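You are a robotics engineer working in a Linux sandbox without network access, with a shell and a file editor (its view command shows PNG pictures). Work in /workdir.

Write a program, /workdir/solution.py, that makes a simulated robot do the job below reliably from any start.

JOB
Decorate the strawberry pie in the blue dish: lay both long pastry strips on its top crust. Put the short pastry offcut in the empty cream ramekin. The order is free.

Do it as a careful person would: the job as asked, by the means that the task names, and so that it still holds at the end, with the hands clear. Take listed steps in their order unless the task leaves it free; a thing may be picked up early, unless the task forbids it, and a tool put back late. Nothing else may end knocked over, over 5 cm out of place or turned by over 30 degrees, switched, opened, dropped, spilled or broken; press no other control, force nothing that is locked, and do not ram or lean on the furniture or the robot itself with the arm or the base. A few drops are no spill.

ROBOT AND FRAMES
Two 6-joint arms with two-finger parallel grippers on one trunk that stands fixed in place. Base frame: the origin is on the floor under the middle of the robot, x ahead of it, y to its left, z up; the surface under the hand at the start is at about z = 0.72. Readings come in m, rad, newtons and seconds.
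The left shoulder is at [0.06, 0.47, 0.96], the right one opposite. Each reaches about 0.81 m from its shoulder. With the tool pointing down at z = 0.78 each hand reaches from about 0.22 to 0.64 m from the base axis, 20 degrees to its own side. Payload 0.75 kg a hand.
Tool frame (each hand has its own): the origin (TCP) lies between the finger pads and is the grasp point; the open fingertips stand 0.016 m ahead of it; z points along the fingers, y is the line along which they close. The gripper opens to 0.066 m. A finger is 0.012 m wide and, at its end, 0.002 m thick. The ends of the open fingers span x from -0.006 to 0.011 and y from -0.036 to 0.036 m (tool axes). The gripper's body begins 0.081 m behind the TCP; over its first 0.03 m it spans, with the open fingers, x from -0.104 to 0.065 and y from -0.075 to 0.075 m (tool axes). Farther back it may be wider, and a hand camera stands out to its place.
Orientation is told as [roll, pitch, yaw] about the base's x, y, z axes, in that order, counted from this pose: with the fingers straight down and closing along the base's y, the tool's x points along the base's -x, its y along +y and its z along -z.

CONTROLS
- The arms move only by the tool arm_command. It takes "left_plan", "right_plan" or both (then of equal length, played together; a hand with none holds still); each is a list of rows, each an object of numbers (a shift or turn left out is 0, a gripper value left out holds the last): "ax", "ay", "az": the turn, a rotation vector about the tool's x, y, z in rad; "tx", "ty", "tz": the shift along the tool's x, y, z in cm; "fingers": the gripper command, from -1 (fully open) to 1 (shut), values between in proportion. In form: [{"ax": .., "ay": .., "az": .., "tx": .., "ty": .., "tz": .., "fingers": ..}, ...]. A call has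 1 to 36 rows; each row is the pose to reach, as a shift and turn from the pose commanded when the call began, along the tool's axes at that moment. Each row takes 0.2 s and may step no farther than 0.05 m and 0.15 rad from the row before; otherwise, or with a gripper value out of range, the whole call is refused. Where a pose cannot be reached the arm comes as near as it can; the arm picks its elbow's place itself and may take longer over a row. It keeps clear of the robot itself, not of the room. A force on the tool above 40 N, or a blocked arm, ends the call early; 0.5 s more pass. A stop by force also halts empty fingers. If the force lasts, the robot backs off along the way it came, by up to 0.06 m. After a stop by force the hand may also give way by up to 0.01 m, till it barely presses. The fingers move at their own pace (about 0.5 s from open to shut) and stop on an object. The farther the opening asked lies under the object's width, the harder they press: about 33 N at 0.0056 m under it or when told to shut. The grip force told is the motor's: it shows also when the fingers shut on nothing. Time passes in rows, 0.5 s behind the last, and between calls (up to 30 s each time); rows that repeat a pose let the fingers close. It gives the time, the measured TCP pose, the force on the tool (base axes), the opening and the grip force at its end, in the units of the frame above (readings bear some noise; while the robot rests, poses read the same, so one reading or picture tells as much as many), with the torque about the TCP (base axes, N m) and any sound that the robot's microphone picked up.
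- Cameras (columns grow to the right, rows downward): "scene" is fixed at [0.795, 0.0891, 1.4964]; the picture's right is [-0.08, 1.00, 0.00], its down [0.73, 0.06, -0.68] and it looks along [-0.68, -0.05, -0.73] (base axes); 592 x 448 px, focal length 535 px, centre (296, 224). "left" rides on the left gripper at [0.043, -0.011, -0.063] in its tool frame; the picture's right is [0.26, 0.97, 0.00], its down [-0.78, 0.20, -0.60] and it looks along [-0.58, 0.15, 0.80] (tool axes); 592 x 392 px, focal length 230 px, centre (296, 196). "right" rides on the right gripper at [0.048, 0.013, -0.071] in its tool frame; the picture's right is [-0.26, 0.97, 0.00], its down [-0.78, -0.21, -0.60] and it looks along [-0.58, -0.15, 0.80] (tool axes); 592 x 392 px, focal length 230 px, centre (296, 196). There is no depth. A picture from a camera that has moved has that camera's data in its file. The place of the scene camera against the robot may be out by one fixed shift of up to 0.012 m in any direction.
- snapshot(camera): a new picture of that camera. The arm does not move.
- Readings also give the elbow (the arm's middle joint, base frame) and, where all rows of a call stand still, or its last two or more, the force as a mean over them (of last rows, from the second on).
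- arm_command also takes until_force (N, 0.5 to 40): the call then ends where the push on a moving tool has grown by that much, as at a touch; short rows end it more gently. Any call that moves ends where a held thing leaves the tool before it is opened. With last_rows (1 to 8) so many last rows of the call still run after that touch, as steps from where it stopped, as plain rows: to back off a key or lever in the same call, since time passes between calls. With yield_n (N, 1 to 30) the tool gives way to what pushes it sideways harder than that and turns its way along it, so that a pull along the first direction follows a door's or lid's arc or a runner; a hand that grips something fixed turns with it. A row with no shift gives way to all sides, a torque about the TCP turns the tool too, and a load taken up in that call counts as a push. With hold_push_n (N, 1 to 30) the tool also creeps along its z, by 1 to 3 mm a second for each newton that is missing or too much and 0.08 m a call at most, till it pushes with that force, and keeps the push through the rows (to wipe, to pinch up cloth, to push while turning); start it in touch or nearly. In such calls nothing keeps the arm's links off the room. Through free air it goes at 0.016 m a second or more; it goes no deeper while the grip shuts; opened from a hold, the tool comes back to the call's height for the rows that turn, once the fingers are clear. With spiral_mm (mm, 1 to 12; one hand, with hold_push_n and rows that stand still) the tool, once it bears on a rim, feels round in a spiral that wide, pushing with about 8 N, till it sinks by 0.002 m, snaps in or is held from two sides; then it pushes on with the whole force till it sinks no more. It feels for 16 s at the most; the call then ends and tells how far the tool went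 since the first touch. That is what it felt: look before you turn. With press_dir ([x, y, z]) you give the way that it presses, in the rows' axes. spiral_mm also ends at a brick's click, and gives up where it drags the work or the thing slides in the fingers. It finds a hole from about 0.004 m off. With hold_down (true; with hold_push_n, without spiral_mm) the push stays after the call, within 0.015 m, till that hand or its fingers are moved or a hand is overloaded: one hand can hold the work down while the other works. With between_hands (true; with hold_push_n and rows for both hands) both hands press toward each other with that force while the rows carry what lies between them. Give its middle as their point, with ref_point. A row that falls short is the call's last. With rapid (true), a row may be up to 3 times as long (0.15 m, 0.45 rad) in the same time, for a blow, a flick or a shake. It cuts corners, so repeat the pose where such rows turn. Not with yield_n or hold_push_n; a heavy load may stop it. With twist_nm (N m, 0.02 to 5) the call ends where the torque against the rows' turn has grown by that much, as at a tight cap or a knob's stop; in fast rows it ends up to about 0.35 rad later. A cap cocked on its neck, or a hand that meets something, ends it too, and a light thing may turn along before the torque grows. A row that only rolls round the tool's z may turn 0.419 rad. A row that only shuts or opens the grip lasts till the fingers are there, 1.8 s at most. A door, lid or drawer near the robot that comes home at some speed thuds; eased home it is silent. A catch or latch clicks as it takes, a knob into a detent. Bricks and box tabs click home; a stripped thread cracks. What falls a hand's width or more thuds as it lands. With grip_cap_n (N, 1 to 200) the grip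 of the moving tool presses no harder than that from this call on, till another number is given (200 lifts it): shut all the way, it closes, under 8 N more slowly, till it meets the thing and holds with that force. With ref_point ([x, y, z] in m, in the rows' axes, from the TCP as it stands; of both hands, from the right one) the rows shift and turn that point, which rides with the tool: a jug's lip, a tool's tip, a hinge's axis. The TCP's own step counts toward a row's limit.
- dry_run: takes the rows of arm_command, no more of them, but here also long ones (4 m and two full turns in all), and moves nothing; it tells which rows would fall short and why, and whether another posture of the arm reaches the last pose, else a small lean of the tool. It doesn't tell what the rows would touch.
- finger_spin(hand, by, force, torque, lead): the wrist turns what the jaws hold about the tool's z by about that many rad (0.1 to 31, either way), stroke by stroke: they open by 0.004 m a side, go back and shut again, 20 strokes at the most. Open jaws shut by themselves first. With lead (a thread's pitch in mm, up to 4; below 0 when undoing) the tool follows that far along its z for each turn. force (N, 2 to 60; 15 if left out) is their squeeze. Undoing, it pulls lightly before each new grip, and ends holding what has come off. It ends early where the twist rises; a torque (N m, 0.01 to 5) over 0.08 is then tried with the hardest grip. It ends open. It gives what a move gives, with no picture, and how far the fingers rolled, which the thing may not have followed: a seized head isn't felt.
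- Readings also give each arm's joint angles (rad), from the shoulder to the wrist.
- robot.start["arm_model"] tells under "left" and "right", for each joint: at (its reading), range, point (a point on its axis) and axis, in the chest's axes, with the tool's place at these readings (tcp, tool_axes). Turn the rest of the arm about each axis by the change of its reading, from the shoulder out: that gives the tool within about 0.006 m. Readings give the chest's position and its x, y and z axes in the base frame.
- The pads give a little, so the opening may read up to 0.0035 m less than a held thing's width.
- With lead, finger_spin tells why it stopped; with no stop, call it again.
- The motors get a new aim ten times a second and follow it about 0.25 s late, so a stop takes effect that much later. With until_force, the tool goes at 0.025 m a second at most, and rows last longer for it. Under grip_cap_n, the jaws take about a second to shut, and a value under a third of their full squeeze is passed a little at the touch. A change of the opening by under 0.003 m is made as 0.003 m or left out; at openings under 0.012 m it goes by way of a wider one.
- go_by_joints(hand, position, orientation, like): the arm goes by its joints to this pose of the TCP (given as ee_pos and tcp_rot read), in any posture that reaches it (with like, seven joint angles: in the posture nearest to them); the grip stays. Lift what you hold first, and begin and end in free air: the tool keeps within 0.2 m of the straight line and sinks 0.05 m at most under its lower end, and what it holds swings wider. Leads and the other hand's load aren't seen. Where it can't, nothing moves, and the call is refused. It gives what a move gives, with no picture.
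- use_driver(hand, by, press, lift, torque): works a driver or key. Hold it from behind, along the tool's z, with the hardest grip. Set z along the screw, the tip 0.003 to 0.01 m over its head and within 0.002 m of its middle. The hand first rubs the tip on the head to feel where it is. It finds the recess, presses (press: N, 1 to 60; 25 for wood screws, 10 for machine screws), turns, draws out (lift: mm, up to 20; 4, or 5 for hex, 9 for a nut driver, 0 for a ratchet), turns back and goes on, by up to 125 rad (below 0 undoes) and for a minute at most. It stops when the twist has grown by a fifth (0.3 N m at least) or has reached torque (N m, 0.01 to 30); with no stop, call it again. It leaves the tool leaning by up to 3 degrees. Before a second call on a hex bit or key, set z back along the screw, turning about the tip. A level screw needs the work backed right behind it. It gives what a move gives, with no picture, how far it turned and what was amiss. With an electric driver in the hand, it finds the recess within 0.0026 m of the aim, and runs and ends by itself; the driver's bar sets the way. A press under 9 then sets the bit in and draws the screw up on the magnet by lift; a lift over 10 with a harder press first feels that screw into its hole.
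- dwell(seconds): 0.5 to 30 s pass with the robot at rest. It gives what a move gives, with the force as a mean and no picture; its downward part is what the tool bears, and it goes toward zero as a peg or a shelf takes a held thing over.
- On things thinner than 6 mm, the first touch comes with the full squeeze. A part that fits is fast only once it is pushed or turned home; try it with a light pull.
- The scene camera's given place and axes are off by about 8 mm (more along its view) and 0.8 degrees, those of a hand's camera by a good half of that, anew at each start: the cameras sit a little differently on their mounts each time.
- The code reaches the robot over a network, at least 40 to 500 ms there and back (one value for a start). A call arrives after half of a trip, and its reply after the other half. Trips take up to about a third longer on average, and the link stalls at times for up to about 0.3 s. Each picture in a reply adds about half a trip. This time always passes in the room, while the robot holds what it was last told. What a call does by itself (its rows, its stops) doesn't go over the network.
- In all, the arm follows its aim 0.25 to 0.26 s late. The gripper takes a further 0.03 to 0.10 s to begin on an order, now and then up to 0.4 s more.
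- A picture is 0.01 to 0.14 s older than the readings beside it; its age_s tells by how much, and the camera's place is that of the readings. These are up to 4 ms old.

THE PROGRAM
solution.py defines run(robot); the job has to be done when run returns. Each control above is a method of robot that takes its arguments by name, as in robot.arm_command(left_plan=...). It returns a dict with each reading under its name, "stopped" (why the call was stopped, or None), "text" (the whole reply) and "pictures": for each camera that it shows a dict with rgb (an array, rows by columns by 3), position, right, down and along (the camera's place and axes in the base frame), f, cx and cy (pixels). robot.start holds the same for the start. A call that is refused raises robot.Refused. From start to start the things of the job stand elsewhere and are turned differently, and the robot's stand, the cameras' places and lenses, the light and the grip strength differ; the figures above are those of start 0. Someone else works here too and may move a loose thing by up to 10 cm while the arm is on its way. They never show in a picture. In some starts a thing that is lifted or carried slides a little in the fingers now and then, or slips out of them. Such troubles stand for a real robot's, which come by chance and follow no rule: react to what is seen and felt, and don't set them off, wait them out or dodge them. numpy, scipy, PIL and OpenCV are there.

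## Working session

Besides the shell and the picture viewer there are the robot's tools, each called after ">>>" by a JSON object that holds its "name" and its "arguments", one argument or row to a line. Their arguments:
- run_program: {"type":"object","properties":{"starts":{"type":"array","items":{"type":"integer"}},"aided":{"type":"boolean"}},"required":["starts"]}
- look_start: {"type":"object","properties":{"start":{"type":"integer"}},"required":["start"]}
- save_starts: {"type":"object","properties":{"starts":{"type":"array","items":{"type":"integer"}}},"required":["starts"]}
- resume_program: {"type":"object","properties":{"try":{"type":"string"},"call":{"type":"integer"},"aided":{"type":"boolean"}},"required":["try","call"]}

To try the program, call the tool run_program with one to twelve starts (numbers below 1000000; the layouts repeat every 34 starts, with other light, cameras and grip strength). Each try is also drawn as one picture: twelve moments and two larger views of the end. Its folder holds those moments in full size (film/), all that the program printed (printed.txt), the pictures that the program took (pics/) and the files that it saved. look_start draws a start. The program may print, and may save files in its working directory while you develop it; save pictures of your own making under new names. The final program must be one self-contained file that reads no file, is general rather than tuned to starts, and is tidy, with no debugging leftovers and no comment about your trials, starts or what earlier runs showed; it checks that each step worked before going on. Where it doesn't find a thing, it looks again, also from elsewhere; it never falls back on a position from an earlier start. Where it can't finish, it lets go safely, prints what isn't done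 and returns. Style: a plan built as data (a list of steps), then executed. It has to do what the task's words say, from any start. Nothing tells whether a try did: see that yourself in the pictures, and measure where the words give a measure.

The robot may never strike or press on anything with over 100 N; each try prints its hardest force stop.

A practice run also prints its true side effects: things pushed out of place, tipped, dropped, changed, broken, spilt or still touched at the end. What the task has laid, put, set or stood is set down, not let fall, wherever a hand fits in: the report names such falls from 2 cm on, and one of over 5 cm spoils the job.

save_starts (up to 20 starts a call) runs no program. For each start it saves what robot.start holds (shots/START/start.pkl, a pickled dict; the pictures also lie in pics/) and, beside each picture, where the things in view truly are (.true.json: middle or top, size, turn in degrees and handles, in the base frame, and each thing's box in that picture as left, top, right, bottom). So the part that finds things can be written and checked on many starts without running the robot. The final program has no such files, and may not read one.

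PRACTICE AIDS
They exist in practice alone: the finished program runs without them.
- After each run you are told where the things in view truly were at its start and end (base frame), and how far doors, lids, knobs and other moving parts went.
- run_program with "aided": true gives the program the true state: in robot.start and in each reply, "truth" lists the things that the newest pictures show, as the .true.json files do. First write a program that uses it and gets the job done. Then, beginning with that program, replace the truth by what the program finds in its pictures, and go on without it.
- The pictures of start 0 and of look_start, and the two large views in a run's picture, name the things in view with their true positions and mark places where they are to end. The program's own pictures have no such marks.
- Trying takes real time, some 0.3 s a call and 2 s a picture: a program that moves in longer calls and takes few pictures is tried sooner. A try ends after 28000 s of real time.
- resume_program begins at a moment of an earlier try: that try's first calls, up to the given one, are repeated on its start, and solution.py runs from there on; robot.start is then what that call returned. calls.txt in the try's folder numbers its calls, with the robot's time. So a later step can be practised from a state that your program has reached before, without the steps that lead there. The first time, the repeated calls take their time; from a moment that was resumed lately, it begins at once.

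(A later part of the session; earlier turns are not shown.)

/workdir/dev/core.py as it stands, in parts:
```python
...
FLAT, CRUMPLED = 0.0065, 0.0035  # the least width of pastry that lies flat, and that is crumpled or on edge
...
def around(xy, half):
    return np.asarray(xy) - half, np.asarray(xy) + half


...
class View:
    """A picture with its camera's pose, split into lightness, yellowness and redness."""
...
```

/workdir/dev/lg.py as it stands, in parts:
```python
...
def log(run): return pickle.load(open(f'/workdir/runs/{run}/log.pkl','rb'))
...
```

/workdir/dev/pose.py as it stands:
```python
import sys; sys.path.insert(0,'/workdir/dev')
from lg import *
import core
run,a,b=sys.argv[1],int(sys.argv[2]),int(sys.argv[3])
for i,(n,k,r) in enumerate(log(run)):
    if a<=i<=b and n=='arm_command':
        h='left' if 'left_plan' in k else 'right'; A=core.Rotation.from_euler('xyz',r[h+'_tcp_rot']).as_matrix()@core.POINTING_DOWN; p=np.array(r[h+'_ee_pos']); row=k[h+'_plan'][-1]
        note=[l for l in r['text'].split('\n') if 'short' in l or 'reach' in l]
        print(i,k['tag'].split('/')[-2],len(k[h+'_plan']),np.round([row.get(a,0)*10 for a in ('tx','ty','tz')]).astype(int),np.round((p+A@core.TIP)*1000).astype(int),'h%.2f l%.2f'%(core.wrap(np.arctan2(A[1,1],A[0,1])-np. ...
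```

View /workdir/dev/view/a.png

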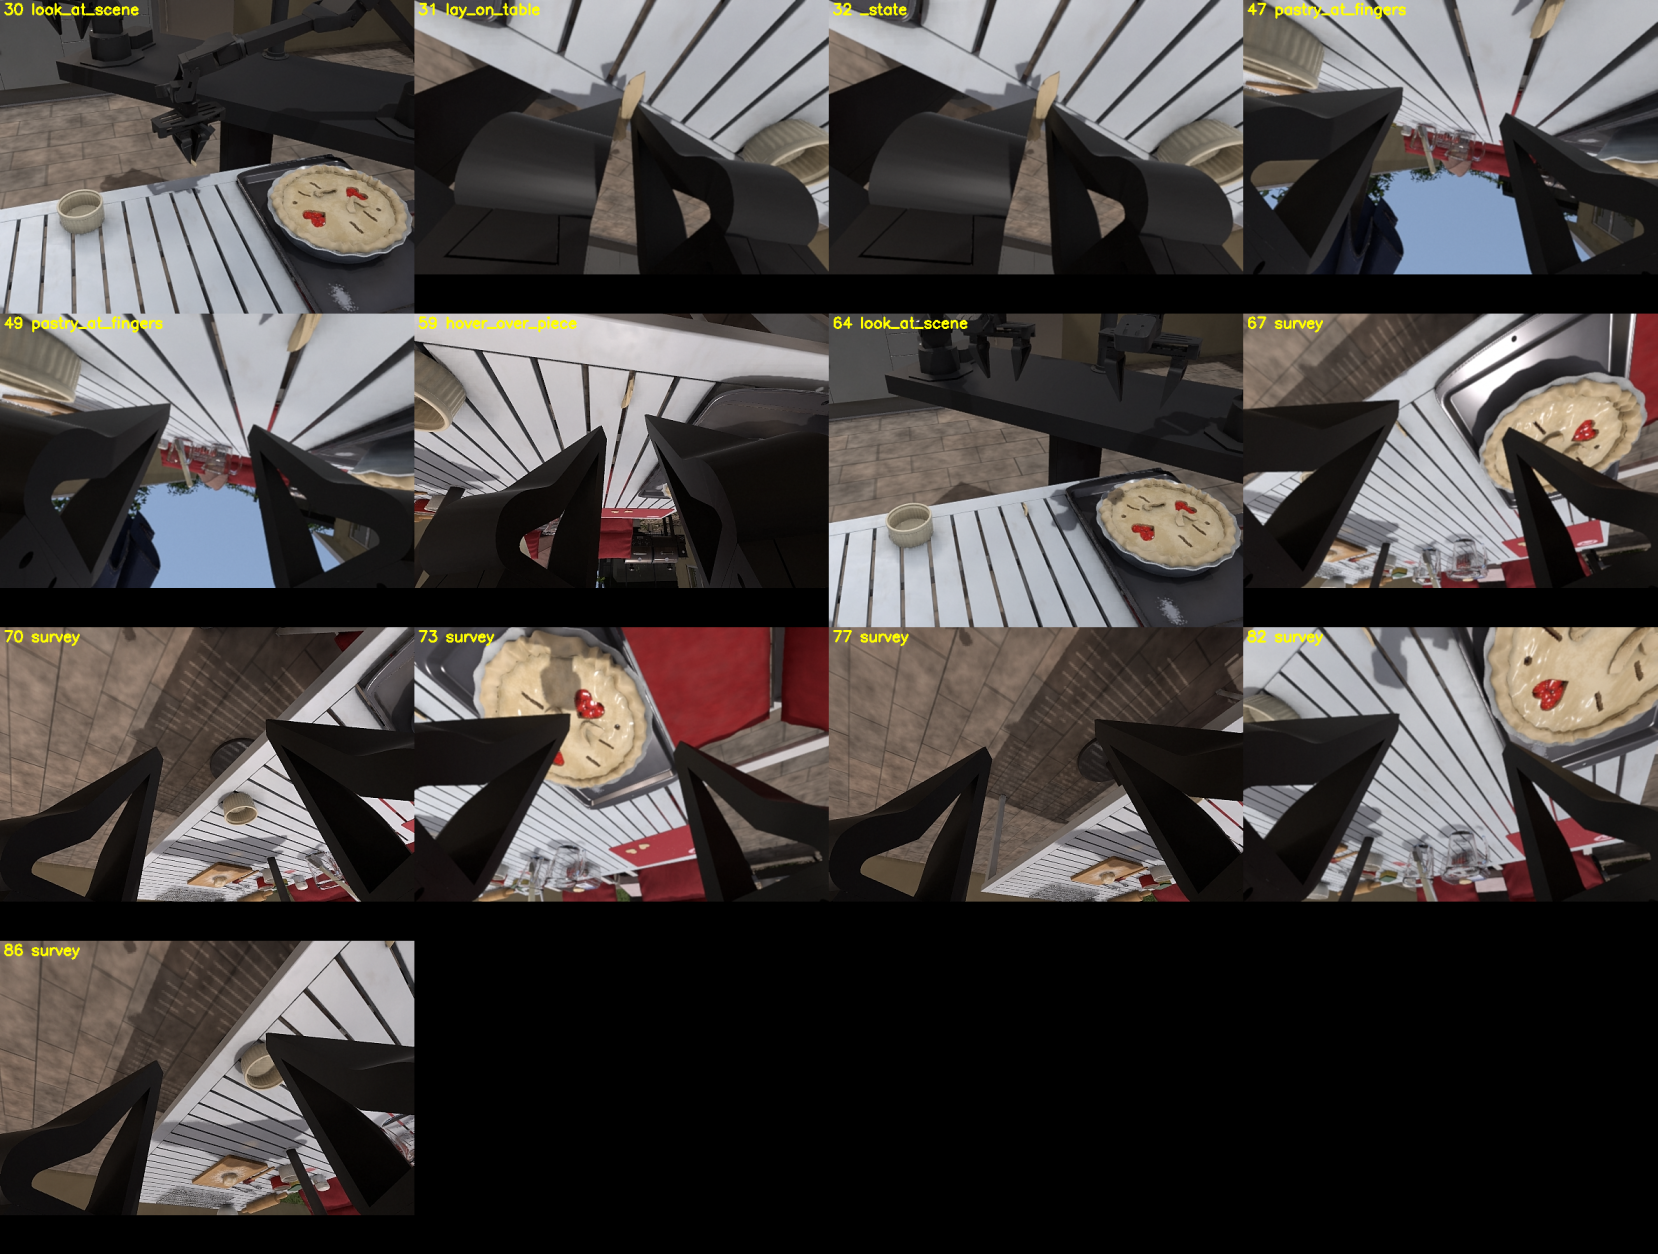

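```bash
cd /workdir && python3 dev/pose.py 093_start242 28 48; python3 dev/why.py 093_start242 59; cat dev/gaps.py dev/gaps2.py | head -70; python3 - <<'E'
import sys; sys.path.insert(0,'/workdir/dev')
from why import *
L=log('093_start242')
for i in range(30,48):
    t=[t for t in L[i][2].get('truth',[]) if 'offcut' in t['name']]
    if t: print(i,t[0]['centre'],end='; ')
v=View(L[64][2]['pictures']['scene'])
for w in (FLAT,CRUMPLED): print('  ',w,[(p.xy.round(3),round(p.area*1e6),bool(p.clear)) for p in fp(v,around([.434,.068],0.07),0.001,w)])
E
```

```text
28 squeeze 1 [0 0 0] [519 100 722] h-1.25 l0.06 R588 [-17  13   6]  
29 swing 11 [ -18 -100  -90] [434  57 810] h-2.09 l0.06 R562 [ 7 -7  2]  
33 move 4 [ 0 19 60] [445  46 753] h-2.10 l0.07 R569 [-16  15   3]  
34 lower 1 [ 1  2 10] [448  45 744] h-2.10 l0.08 R571 [-12  13   5]  
35 lower 1 [ 1  0 10] [449  45 735] h-2.09 l0.08 R571 [-13  12   5]  
36 lower 1 [0 0 5] [449  46 728] h-2.09 l0.08 R571 [-12  14   4]  
37 lower 1 [-1  0  2] [449  46 727] h-2.10 l0.08 R571 [-11  13   5]  
38 set_opening 2 [0 0 0] [449  46 726] h-2.10 l0.07 R571 [-9 10  0]  
39 move 3 [ -3   0 -29] [441  51 728] h-2.09 l0.07 R571 [ 2 -2 -8]  
40 move 3 [ -3   7 -27] [448  45 756] h-2.09 l0.07 R572 [ 3 -3 -8]  
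41 sway 21 [ 0  0 -5] [453  39 788] h-2.09 l0.10 R571 [-18  18   1]  
42 move 1 [ 4 -7 12] [449  44 775] h-2.09 l0.07 R574 [-18  19   1]  
43 move 13 [13  4 -1] [457  54 754] h-0.88 l0.42 R490 [ 14 -11  -8]  
44 move 13 [-17   1 -13] [476  51 796] h0.33 l0.87 R535 [-8 17  5]  
45 move 2 [18  5 11] [473  54 775] h0.35 l0.86 R538 [-8 19  5]  
46 set_opening 2 [0 0 0] [472  54 775] h0.35 l0.86 R538 [-3  6  0]  
48 set_opening 2 [0 0 0] [472  54 775] h0.35 l0.86 R538 [-6 10  2]  
59 [0.434, 0.068, 0.724] tip [0.407 0.008 0.83 ]
    patch [0.448 0.06 ] size 431 exc 0.20
      len 52 wid 11 mean 8.3 runs_on True
   0.0065 []
    patch [0.446 0.059] size 465 exc 0.20
      len 58 wid 12 mean 8.0 runs_on True
   0.0035 []
import sys,pickle,glob,json,re; sys.path.insert(0,'/workdir/dev')
from core import *
def feats(v,p):
    ax=direction(p.angle); ac=direction(p.angle+np.pi/2); o=(p.cells-p.xy)@ax; L=np.ptp(o)+0.001
    out=[]
    for end,s in ((o.max(),1),(o.min(),-1)):
        al=end+s*np.arange(0.005,0.025,0.001)
        pts=at_height(p.xy+grid(al,spread(0.014,0.001))@np.array([ax,ac]),PASTRY_TOP)
        li=np.log(v.sample(v.light,pts)+0.05); ye=v.sample(v.yellow,pts)
        fl=lambda a:np.median(np.c_[a[:,:5],a[:,-5:]],axis=1)
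        d=(fl(li)[:,None]-li[:,12:17]).max(1)/0.25+ (ye[:,12:17]-fl(ye)[:,None]).max(1)/0.09
        out.append((d>1).mean())
    pp=at_height(p.cells,PASTRY_TOP)
    return p.area/L*1000,L*1000,min(out),max(out),np.median(v.sample(v.light,pp)),np.median(v.sample(v.red,pp))
rows=[]
S={}
for f in glob.glob('/workdir/shots/*/start.pkl'):
    s=int(f.split('/')[-2]); st=pickle.load(open(f,'rb')); S[s]=st['pictures']['scene']
for d in sorted(glob.glob('/workdir/runs/0[4-9]*_start*')):
    s=int(d.split('start')[1])
    if s not in S and glob.glob(d+'/pics/000_scene.json'):
        j=json.load(open(d+'/pics/000_scene.json')); j['rgb']=cv2.imread(d+'/pics/000_scene.png')[...,::-1]; S[s]=j
T={}
for s in range(102,136):
    j=json.load(open(f'/workdir/shots/{s}/pics/000_scene.true.json')); T[s%34]=[t for t in (j if isinstance(j,list) else j.get('things',j.get('truth'))) if 'pastry' in t['name']]
for s,pic in sorted(S.items()):
    v=View(pic)
    for p in find_pieces(v,WORK_AREA,0.001):
        t=[t['name'][7] for t in T[s%34] if distance(t['centre'][:2],p.xy)<0.04]
        rows.append((s,t[0] if t else 'x',p.clear,*p.xy,*feats(v,p)))
pickle.dump(rows,open('/workdir/dev/gaps.pkl','wb'))
for k in 'os':
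    R=np.array([r[5:] for r in rows if r[1]==k]); print(k,len(R),'clear',sum(r[2] for r in rows if r[1]==k)); print(np.percentile(R,[0,2,50,98,100],axis=0).round(2))
print(len(S))
for r in rows:
    if r[1]=='x' and r[2]: print(r[0],r[2],np.round(r[3:],2))
R=np.array([r[5:] for r in rows if r[1]=='x' and not r[2]]); print(len(R)); print(np.percentile(R,[0,10,50,90,100],axis=0).round(2))
import sys,glob; sys.path.insert(0,'/workdir/dev')
from lg import *
import core; from core import *
ro=core.runs_on; core.runs_on=lambda *a:False
from collections import Counter
C=Counter()
for f in sorted(sum([glob.glob(f'/workdir/runs/{a}/log.pkl') for a in sys.argv[1:]],[])):
    run=f.split('/')[-2]; seen=set()
    for i,(n,k,r) in enumerate(log(run)):
        if n!='snapshot' or 'truth' not in r: continue
        tag=k['tag']; cam=k['camera']
        if not('survey' in tag or 'hover_over' in tag or tag.endswith('straddle')): continue
        v=View(r['pictures'][cam]); T=[np.array(t['centre'][:2]) for t in r['truth'] if 'pastry' in t['name'] and t['centre'][2]<0.735]
        area=WORK_AREA if cam=='scene' else around(v.position[:2],0.2)
        for lw in (FLAT,CRUMPLED):
            for p in find_pieces(v,area,0.001,lw):
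                L=np.ptp((p.cells-p.xy)@direction(p.angle))+0.001
                if p.area/L>0.0105: continue
                true=any(distance(t,p.xy)<0.03 for t in T); rej=ro(v,p.xy,p.angle,L)
                C[(cam=='scene',lw,true,bool(p.clear),bool(rej))]+=1
                if not true and rej and lw==FLAT: print(run,i,cam,lw,'true' if true else 'false',p.xy,round(p.area/L*1000,1),round(L*1000))
print('scene,lw,true,clear,rejected')
for k in sorted(C): print(k,C[k])
30 [0.435, 0.057, 0.811]; 31 [0.435, 0.057, 0.811]; 32 [0.435, 0.057, 0.811]; 33 [0.446, 0.046, 0.753]; 34 [0.449, 0.044, 0.744]; 35 [0.45, 0.045, 0.735]; 36 [0.45, 0.046, 0.729]; 37 [0.45, 0.046, 0.728]; 38 [0.432, 0.056, 0.724]; 39 [0.425, 0.061, 0.724]; 40 [0.434, 0.068, 0.724]; 41 [0.434, 0.068, 0.724]; 42 [0.434, 0.068, 0.724]; 43 [0.434, 0.068, 0.724]; 44 [0.434, 0.068, 0.724]; 45 [0.434, 0.068, 0.724]; 46 [0.434, 0.068, 0.724]; 47 [0.434, 0.068, 0.724];     patch [0.441 0.068] size 349 exc 0.16
      len 43 wid 10 mean 8.1 runs_on True
   0.0065 []
    patch [0.441 0.068] size 366 exc 0.16
      len 46 wid 10 mean 7.9 runs_on True
   0.0035 []
```

```bash
cd /workdir; wc -l dev/src/*.py; cat dev/src/a_see.py
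```

```text
   428 dev/src/a_see.py
   319 dev/src/b_arm.py
    51 dev/src/bench.py
    79 dev/src/bn.py
   535 dev/src/c_job.py
     4 dev/src/m.py
    40 dev/src/probe.py
    14 dev/src/resume.py
    16 dev/src/v1.py
    23 dev/src/v2.py
    13 dev/src/v3.py
     7 dev/src/v4.py
     8 dev/src/v5.py
    10 dev/src/v6.py
     9 dev/src/v7.py
    25 dev/src/v8.py
    19 dev/src/w1.py
    19 dev/src/w10.py
    23 dev/src/w11.py
    17 dev/src/w12.py
    26 dev/src/w13.py
    38 dev/src/w14.py
    43 dev/src/w15.py
    37 dev/src/w16.py
    20 dev/src/w2.py
    14 dev/src/w3.py
     5 dev/src/w4.py
     6 dev/src/w5.py
    32 dev/src/w6.py
    16 dev/src/w7.py
    14 dev/src/w8.py
    21 dev/src/w9.py
    54 dev/src/x1.py
     7 dev/src/x1a.py
    58 dev/src/x2.py
     3 dev/src/x2a.py
    62 dev/src/x3.py
     3 dev/src/x3a.py
    13 dev/src/x4.py
    32 dev/src/y1.py
    42 dev/src/y2.py
    24 dev/src/y3.py
    20 dev/src/y4.py
    32 dev/src/z1.py
    21 dev/src/z_dev.py
  2302 total
"""Lay two pastry strips on the pie's top crust and put the offcut in the cream ramekin.

The scene camera gives a rough map, from which a plan (a list of steps) is built. Each step is
steered and checked with the hand's own camera. After the plan, or after a step that failed, the
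table is surveyed anew and whatever is still to do is planned again.

Units are metres and radians, in the base frame unless the tool's axes are named.
"""
from dataclasses import dataclass, replace

import cv2
import numpy as np
from scipy.ndimage import grey_closing, map_coordinates
from scipy.spatial.transform import Rotation

TABLE = 0.72
PASTRY_TOP = TABLE + 0.003
SLAT_PITCHES = (0.04, 0.065)
TRAVEL_HEIGHT = TABLE + 0.145  # lets a hanging strip clear the pie's rim
WORK_AREA = ((0.14, -0.75), (0.95, 0.75))
FLAT, CRUMPLED = 0.0065, 0.0035  # the least width of pastry that lies flat, and that is crumpled or on edge

UP = np.array([0.0, 0.0, 1.0])
POINTING_DOWN = np.diag([-1.0, 1.0, -1.0])
FULL_OPENING = 0.066
# In the tool's axes: the point between the finger ends, and the edge of one finger end (with y
# counted outward from its pad).
TIP = np.array([0.003, 0.0, 0.016])
FINGER_EDGE = np.array([[0.0112, 0.0060, 0.0020], [0.0078, 0.0005, 0.0160],
                        [-0.0019, 0.0004, 0.0165], [-0.0096, 0.0026, 0.0005]])


@dataclass(frozen=True)
class Vessel:
    """A round thing that takes pastry; rim and floor are heights in the base frame."""
    name: str
    radius: float
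    rim: float
    floor: float
    foot_radius: float  # 0 where the side differs in colour from the top
    hover: float  # the height at which the fingers arrive over it
    glance: float  # the height at which they are checked for pastry that clings
    release: float  # how wide they may open in it
    stroke: float  # how far they may be wiped over its floor
    sways: tuple  # (height over the floor, reach) for each sway that frees them on their way up


PIE = Vessel("pie", 0.124, rim=TABLE + 0.054, floor=TABLE + 0.055, foot_radius=0.0,
             hover=TABLE + 0.105, glance=TABLE + 0.12, release=0.05, stroke=0.024, sways=((0.035, 0.024),))
RAMEKIN = Vessel("ramekin", 0.0445, rim=TABLE + 0.044, floor=TABLE + 0.006, foot_radius=0.04,
                 hover=TABLE + 0.085, glance=TABLE + 0.074, release=0.028, stroke=0.017,
                 sways=((0.018, 0.008), (0.026, 0.008), (0.05, 0.004)))
BARE_TABLE = Vessel("table", 0.045, rim=TABLE, floor=TABLE, foot_radius=0.0,
                    hover=TABLE + 0.07, glance=TABLE + 0.055, release=0.05, stroke=0.024, sways=((0.035, 0.024),))


@dataclass
class Piece:
    """A piece of pastry that lies loose; it is clear where bare table was seen all round it."""
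    xy: np.ndarray
    angle: float
    area: float
    clear: bool
    cells: np.ndarray
    yellow: float  # as the camera that found it sees it
    kind: str = None

    @property
    def small(self):
        return self.area < 680e-6

    def section(self, spot, heading):
        """Return the middle and the width of the piece where fingers at a spot close on it."""
        across = direction(heading + np.pi / 2)
        apart = abs((self.cells - spot) @ direction(heading))
        low, high = np.percentile((self.cells[apart < apart.min() + 0.005] - spot) @ across, [5, 95])
        return spot + across * (low + high) / 2, (high - low) / 0.9


# ------------------------------------------------------------------------------------- geometry

def unit(vectors):
    return vectors / np.linalg.norm(vectors, axis=-1, keepdims=True)


def direction(angle):
    return np.stack([np.cos(angle), np.sin(angle)], axis=-1)


def wrap(angle, period=2 * np.pi):
    return (angle + period / 2) % period - period / 2


def distance(a, b):
    return np.linalg.norm(np.subtract(a, b), axis=-1)


def turn(vector):
    return Rotation.from_rotvec(vector).as_matrix()


def turn_vector(matrix):
    return Rotation.from_matrix(matrix).as_rotvec()


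def at_height(xy, z):
    return np.concatenate([xy, np.full(np.shape(xy)[:-1] + (1,), z)], axis=-1)


def grid(*ranges):
    return np.stack(np.meshgrid(*ranges, indexing="ij"), axis=-1)


def spread(half, step):
    return np.arange(-round(half / step), round(half / step) + 1) * step


def around(xy, half):
    return np.asarray(xy) - half, np.asarray(xy) + half


def cells_of(area, step):
    (x0, y0), (x1, y1) = area
    return grid(np.arange(x0, x1, step), np.arange(y0, y1, step))


def disc(diameter, step):
    size = int(diameter / step) | 1
    return cv2.getStructuringElement(cv2.MORPH_ELLIPSE, (size, size))


def grow(mask, by, step):
    return cv2.dilate(mask.astype(np.uint8), disc(2 * by, step)) > 0


# --------------------------------------------------------------------------------------- seeing

class View:
    """A picture with its camera's pose, split into lightness, yellowness and redness."""

    def __init__(self, picture):
        self.rgb = np.asarray(picture["rgb"], np.uint8)
        self.position = np.array(picture["position"], float)
        self.axes = np.column_stack([picture[name] for name in ("right", "down", "along")])
        self.focal = picture["f"]
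        self.centre = np.array([picture["cx"], picture["cy"]]) - 0.5
        smooth = cv2.GaussianBlur(self.rgb.astype(np.float32), (0, 0), 0.7)
        red, green, blue = cv2.split(np.log(smooth + 10))
        self.light = smooth.mean(axis=2) / max(np.percentile(smooth.mean(axis=2), 95), 1.0)
        self.glare = np.interp(smooth.mean(axis=2), (200, 235), (0.0, 1.0))
        self.yellow = green - blue
        self.red = red - green - np.percentile((red - green)[self.light > 0.4], 15)  # less the colour cast

    def swing(self, rotation, pivot):
        self.position = pivot + rotation @ (self.position - pivot)
        self.axes = rotation @ self.axes

    def pixels(self, points):
        local = (points - self.position) @ self.axes
        return self.centre + self.focal * local[..., :2] / np.maximum(local[..., 2:], 1e-4)

    def rays(self, pixels):
        return unit(at_height((pixels - self.centre) / self.focal, 1.0) @ self.axes.T)

    def sample(self, image, points, outside=0.0):
        return read_pixels(image, self.pixels(points), outside)


def read_pixels(image, pixels, outside=0.0):
    return map_coordinates(image, [pixels[..., 1], pixels[..., 0]], order=1, cval=outside)


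def fit_camera_mount(view, tcp, axes, opening):
    """Find how far a hand camera sits from its told place, from where it sees the finger ends.

    Returns the shift in the tool's axes and how clearly the fingers stood out (0 to 1).
    """
    shares = np.linspace(0.1, 0.9, 9)[:, None]
    points, normals = [], []
    for side in (-1, 1):
        edge = tcp + ((FINGER_EDGE + [0, opening / 2, 0]) * [1, side, 1]) @ axes.T
        for start, end in zip(edge, edge[1:]):
            along = unit(view.pixels(end) - view.pixels(start))
            points.extend(start + shares * (end - start))
            normals.extend([side * np.array([-along[1], along[0]])] * len(shares))
    points, normals = np.array(points), np.array(normals)
    shade = np.log(view.light + 0.05)
    best = np.zeros(3)
    for half, step, band in ((0.012, 0.001, 2.5), (0.0015, 0.00025, 1.2)):
        across = spread(half, step)
        shifts = best + grid(across, across, 2 * across).reshape(-1, 3) @ view.axes.T
        pixels = view.pixels(points - shifts[:, None])
        contrast = read_pixels(shade, pixels + band * normals) - read_pixels(shade, pixels - band * normals)
        scores = np.tanh(contrast).mean(axis=1)
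        best = shifts[scores.argmax()]
    return axes.T @ best, scores.max()


def fit_table_tilt(view):
    """Return the turn that makes the table level in this view, or None if too little of it shows.

    The gaps between the slats are parallel, which gives the slope along them, and evenly
    spaced, which gives the slope across them.
    """
    lines = cv2.createLineSegmentDetector().detect(cv2.cvtColor(view.rgb, cv2.COLOR_RGB2GRAY))[0]
    if lines is None:
        return None
    ends = lines.reshape(-1, 2, 2)
    rays = view.rays(ends)
    lengths, middles = distance(ends[:, 0], ends[:, 1]), unit(rays.sum(axis=1))
    height = view.position[2] - TABLE
    near = (lengths > 18) & (-middles[:, 2] > height / np.hypot(height, 0.38))
    if near.sum() < 12:
        return None
    lengths, middles, normals = lengths[near], middles[near], unit(np.cross(rays[near, 0], rays[near, 1]))

    def agreement(ways):
        miss = (ways @ normals.T) / np.sqrt(1.001 - (ways @ middles.T) ** 2)
        return np.exp(-(miss / 0.012) ** 2)

    bearing, slope = grid(np.arange(0, np.pi, 0.009), spread(0.2, 0.009)).reshape(-1, 2).T
    ways = unit(np.column_stack([direction(bearing), slope]))
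    along = ways[(agreement(ways) @ lengths).argmax()]
    for _ in range(4):
        along = np.linalg.eigh((normals.T * agreement(along) * lengths ** 2) @ normals)[1][:, 0]
    gaps = agreement(along) > 0.2
    if gaps.sum() < 12 or lengths[gaps].sum() < 1500:
        return None

    across = unit(np.cross(UP, along))
    up = np.cross(along, across)
    angles = np.arctan2(middles[gaps] @ across, -middles[gaps] @ up)
    dark_side = np.sign(np.cross(normals[gaps], middles[gaps]) @ along)
    weights = np.sqrt(lengths[gaps]) / np.sqrt(lengths[gaps]).sum()
    slope, pitch = grid(spread(0.2, 0.002), np.geomspace(*SLAT_PITCHES, 150)).reshape(-1, 2).T
    phases = np.exp(2j * np.pi * height * np.tan(angles - slope[:, None]) / pitch[:, None])
    evenness = sum(np.abs(phases @ (weights * (dark_side == side))) for side in (-1, 1))
    if evenness.max() < 0.85:
        return None
    slope = slope[evenness.argmax()]
    return turn(np.cross(up * np.cos(slope) - across * np.sin(slope), UP))


def room_from_gaps(view, places):
    """Tell how far each of some neighbouring places lies from the middle of a gap between slats."""
    middle, steps = places.mean(axis=0), spread(0.1, 0.001)
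    ways = direction(np.radians(np.arange(0, 180, 1.5)))
    frames = np.stack([ways, ways[:, ::-1] * [-1, 1]], axis=1)
    points = middle + grid(steps, spread(0.08, 0.008)) @ frames[:, None]
    shade = np.log(view.sample(view.light, at_height(points, TABLE)) + 0.05)
    depths = np.minimum(grey_closing(shade, (1, 13, 1)) - shade, 0.7).mean(axis=2)
    best = depths.var(axis=1).argmax()
    pitches = np.linspace(*SLAT_PITCHES, 100)
    waves = np.exp(2j * np.pi * steps / pitches[:, None]) @ np.maximum(depths[best] - np.median(depths[best]), 0) ** 2
    pitch, wave = pitches[abs(waves).argmax()], waves[abs(waves).argmax()]
    return abs(wrap((places - middle) @ ways[best] - np.angle(wave) / (2 * np.pi) * pitch, pitch))


def runs_on(view, xy, angle, length):
    """Tell if a patch goes on beyond an end as a dark or yellowish line, as a gap between slats does."""
    beyond = np.outer((-1, 1), length / 2 + 0.015 + spread(0.01, 0.001))
    frame = direction(angle + np.array([0, np.pi / 2]))
    points = at_height(xy + grid(beyond.ravel(), spread(0.014, 0.001)) @ frame, PASTRY_TOP)
    marks = view.sample(view.yellow, points) / 0.09 - np.log(view.sample(view.light, points) + 0.05) / 0.25
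    lined = marks[:, 12:17].max(axis=1) > np.maximum(marks[:, :5].mean(axis=1), marks[:, -5:].mean(axis=1)) + 1
    return lined.reshape(beyond.shape).mean(axis=1).max() > 0.7


def find_pieces(view, area, step, least_width=FLAT):
    """Find the loose pastry in an area: small patches, yellower than the plain top around them."""
    cells = cells_of(area, step)
    points = at_height(cells, PASTRY_TOP)
    light, yellow, red = (view.sample(image, points) for image in (view.light, view.yellow, view.red))
    bleach = 1 / (1 + 0.8 * view.sample(view.glare, points))
    seen = light > 0.16
    if not seen.any():
        return []
    usual = np.median(yellow[seen])
    coded = np.clip(np.where(seen, yellow - usual, 0) * 400 + 128, 0, 255).astype(np.uint8)
    ground = usual + (cv2.medianBlur(coded, int(0.05 / step) | 1).astype(float) - 128) / 400
    excess = (yellow - ground) / bleach
    pastry = (seen & (excess > 0.09) & (red < 0.35)).astype(np.uint8)
    cores = cv2.morphologyEx(pastry, cv2.MORPH_OPEN, disc(least_width, step))
    count, labels = cv2.connectedComponents(pastry & cv2.dilate(cores, disc(0.018, step)))
    candidates = []
    for label in range(1, count):
        patch = (labels == label) & (cores > 0)
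        size = patch.sum() * step ** 2
        if 4.5 * least_width ** 2 < size < 1700e-6 and np.median(excess[patch]) > 0.115:
            offsets = cells[patch] - cells[patch].mean(axis=0)
            axis = np.linalg.eigh(offsets.T @ offsets)[1][:, 1]
            length, width = np.ptp(offsets @ axis) + step, np.ptp(offsets @ [-axis[1], axis[0]]) + step
            longest = 0.045 + 10 * least_width  # what is narrower and longer is a gap between slats
            if 2.5 * least_width < length < longest and width < 0.05 and least_width < size / length < 0.026:
                angle = np.arctan2(axis[1], axis[0])
                if size / length > 0.009 or not runs_on(view, cells[patch].mean(axis=0), angle, length):
                    candidates.append((patch, angle, size))
    taken = grow(np.isin(labels, [labels[patch][0] for patch, _, _ in candidates]) & (cores > 0), 0.004, step)
    pieces = []
    for patch, angle, size in candidates:
        ring = grow(patch, 0.0075 + least_width, step) & ~taken
        paler = yellow < np.median((yellow - 0.08 * bleach)[patch])
        plain = ring & seen & paler & (red < np.median(red[patch]) + 0.1)
        darkness = np.median(light[ring]) / np.median(light[patch])
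        in_gap = least_width < FLAT and darkness > 1.8
        if plain.sum() > max(0.8 * (ring & seen).sum(), 0.3 * ring.sum()) and not in_gap:
            clear = 0.9 < darkness < 1.3 and plain.sum() > 0.92 * ring.sum()
            pieces.append(Piece(cells[patch].mean(axis=0), angle, size, clear, cells[patch], np.median(yellow[patch])))
    return pieces


def find_bare_table(view, near, step):
    """Return the places around a piece of pastry that have 6 cm of bare table on every side."""
    cells = cells_of(around(near, 0.4), step)
    points = at_height(cells, TABLE)
    light, yellow, red = (view.sample(image, points) for image in (view.light, view.yellow, view.red))
    sample = (abs(distance(cells, near) - 0.04) < 0.015) & (light > 0.16)
    if not sample.any():
        return np.empty((0, 2))
    bare = (light > 0.45 * np.median(light[sample])) & (yellow < np.median(yellow[sample]) + 0.06) \
        & (red < np.median(red[sample]) + 0.06)
    bare = cv2.morphologyEx(bare.astype(np.uint8), cv2.MORPH_CLOSE, disc(0.016, step))
    return cells[cv2.erode(bare, disc(0.12, step), borderValue=0) > 0]


def width_at(view, xy, heading):
    """Measure the pastry that lies along a heading, at a place between the open fingers."""
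    across = spread(0.012, 0.0002)
    frame = direction(heading + np.array([0, np.pi / 2]))
    points = at_height(xy + grid(spread(0.003, 0.001), across) @ frame, PASTRY_TOP)
    yellow, lit = view.sample(view.yellow, points), view.sample(view.light, points) > 0.16
    halfway = (np.median(yellow[:, abs(across) < 0.002]) + np.median(view.yellow[view.light > 0.7])) / 2
    return np.median(((yellow > halfway) & lit).sum(axis=1)) * 0.0002


def beyond_fingers(view, tcp, axes, opening):
    """Return the pixels just beyond the finger ends, where pastry that hangs from them shows."""
    ends = view.pixels(tcp + (FINGER_EDGE[1] + [0, opening / 2, 0]) * [[1, -1, 1], [1, 1, 1]] @ axes.T)
    along = unit(ends[1] - ends[0])
    band = grid(np.arange(-30, 31), np.arange(5, 12)) @ [along, (along[1], -along[0])]
    return (ends[:, None, None] + band).reshape(-1, 2)


def count_changes(view, other, pixels):
    """Count at how many of some pixels two pictures from one place differ, allowing for the arm's creep."""
    first, second = (np.log(cv2.GaussianBlur(each.rgb.astype(np.float32), (0, 0), 0.8) + 25) for each in (view, other))
    second += np.median(first - second, axis=(0, 1))
    shifted = pixels + grid(spread(5, 1), spread(5, 1)).reshape(-1, 1, 2)
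    square, excesses = np.ones((3, 3)), []
    for a, b in zip(cv2.split(first), cv2.split(second)):
        for sign in (-1, 1):
            excesses.append(read_pixels(sign * a, pixels) - read_pixels(cv2.dilate(sign * b, square), shifted))
            excesses.append(read_pixels(sign * b, shifted) - read_pixels(cv2.dilate(sign * a, square), pixels))
    return (np.max(excesses, axis=0) > 0.1).sum(axis=1).min()


def shows_in_ramekin(view, xy):
    """Tell if a narrow patch of the ramekin's floor is more orange than its surroundings, as pastry is."""
    cells = cells_of(around(xy, 0.036), 0.001)
    orange = cv2.GaussianBlur(view.sample(view.yellow + view.red, at_height(cells, RAMEKIN.floor)), (0, 0), 1)
    ridges = cv2.morphologyEx(orange, cv2.MORPH_TOPHAT, disc(0.027, 0.001))[distance(cells, xy) < 0.028]
    return np.percentile(ridges, 96) - np.median(ridges) > 0.055


def crust_is_bare(before, after, xy):
    """Tell if the crust around a place is in view and unchanged; a strip differs from it only by its shading."""
    cells = cells_of(around(xy, 0.05), 0.001)
    points = at_height(cells[distance(cells, xy) < 0.05], PIE.floor)
    now, then = (view.sample(view.light, points, np.nan) + 0.05 for view in (after, before))
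    change = np.log(now / then)[~np.isnan(now)]
    return len(change) > 0.75 * len(points) and (abs(change - np.median(change)) > 0.07).sum() < 80


def outline_scores(view, vessel, centres, band):
    """Tell for each centre how well a yellowish outline of the vessel's shape stands there."""
    normals = direction(np.linspace(0, 2 * np.pi, 48, endpoint=False))
    edge = centres[:, None] + vessel.radius * normals
    if vessel.foot_radius:
        eye, scale = view.position[:2], (view.position[2] - vessel.rim) / (view.position[2] - TABLE)
        foot = eye + (centres[:, None] + vessel.foot_radius * normals - eye) * scale
        edge = np.where(((foot - edge) * normals).sum(axis=-1, keepdims=True) > 0, foot, edge)
    lit = np.where((view.light > 0.2) & (view.red < 0.35), view.yellow, np.nan)
    surroundings = lit if vessel.foot_radius else view.yellow
    inside, middle, outside = (view.sample(image, at_height(edge + offset * normals, vessel.rim), np.nan)
                               for image, offset in ((lit, -band), (lit, -0.5 * vessel.radius), (surroundings, band)))
    contrast = np.tanh((np.fmin(inside, middle + 0.03) - outside) / 0.12)
    seen = ~np.isnan(inside + outside)
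    return np.where(seen, contrast, 0).sum(axis=1) / np.maximum(seen.sum(axis=1), 0.35 * len(normals)) \
        * (0.7 + 0.3 * seen.mean(axis=1))


def could_be_ramekin(view, centres):
    """Tell for each centre if white table lies around it, and if it is less red than wood or the floor."""
    normals = direction(np.linspace(0, 2 * np.pi, 24, endpoint=False))
    outside = at_height(centres[:, None] + 0.075 * normals, TABLE)
    inside = at_height(centres[:, None] + np.vstack([0.02 * normals, 0.036 * normals]), RAMEKIN.rim)
    tint = view.yellow - np.median(view.yellow[view.light > 0.8])
    white = view.sample(1.0 * (view.light > 0.5) * (tint < 0.07), outside)
    cream = view.sample((view.light > 0.2) * (tint > 0.07) * np.sign(0.155 - view.red), inside)
    return (white.mean(axis=1) > 0.22) & (cream.mean(axis=1) > 0.1)


def find_vessel(view, vessel, area, least_score, from_afar, expected=None):
    """Return the middle of the pie or the ramekin within an area, or None; nearer to an expected place is likelier."""
    band = 0.003 + 0.05 * vessel.radius
    centres = cells_of(area, 0.006).reshape(-1, 2)
    scores = outline_scores(view, vessel, centres, band + 0.002)
    if from_afar and vessel is RAMEKIN:
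        scores *= could_be_ramekin(view, centres)
    if expected is not None:
        scores -= 1.5 * distance(centres, expected)
    centres = cells_of(around(centres[scores.argmax()], 0.008), 0.001).reshape(-1, 2)
    scores = outline_scores(view, vessel, centres, band)
    top = scores > scores.max() - 0.03
    return centres[top].mean(axis=0) if scores.max() > least_score else None


def size_up_ramekin(view, xy):
    """Refine the ramekin's place by how large it looks; also return how far the camera is below its told place."""
    eye, fits = view.position, []
    for sag in 0.003 + spread(0.012, 0.003):
        view.position = eye - sag * UP
        nearer = xy + (eye[:2] - xy) * sag / (eye[2] - RAMEKIN.rim)
        centres = cells_of(around(nearer, 0.012), 0.0015).reshape(-1, 2)
        fits.append(np.column_stack([at_height(centres, sag), outline_scores(view, RAMEKIN, centres, 0.003)]))
    view.position, fits = eye, np.vstack(fits)
    *xy, sag, _ = fits[fits[:, 3] > fits[:, 3].max() - 0.03].mean(axis=0)
    return np.array(xy), sag
```

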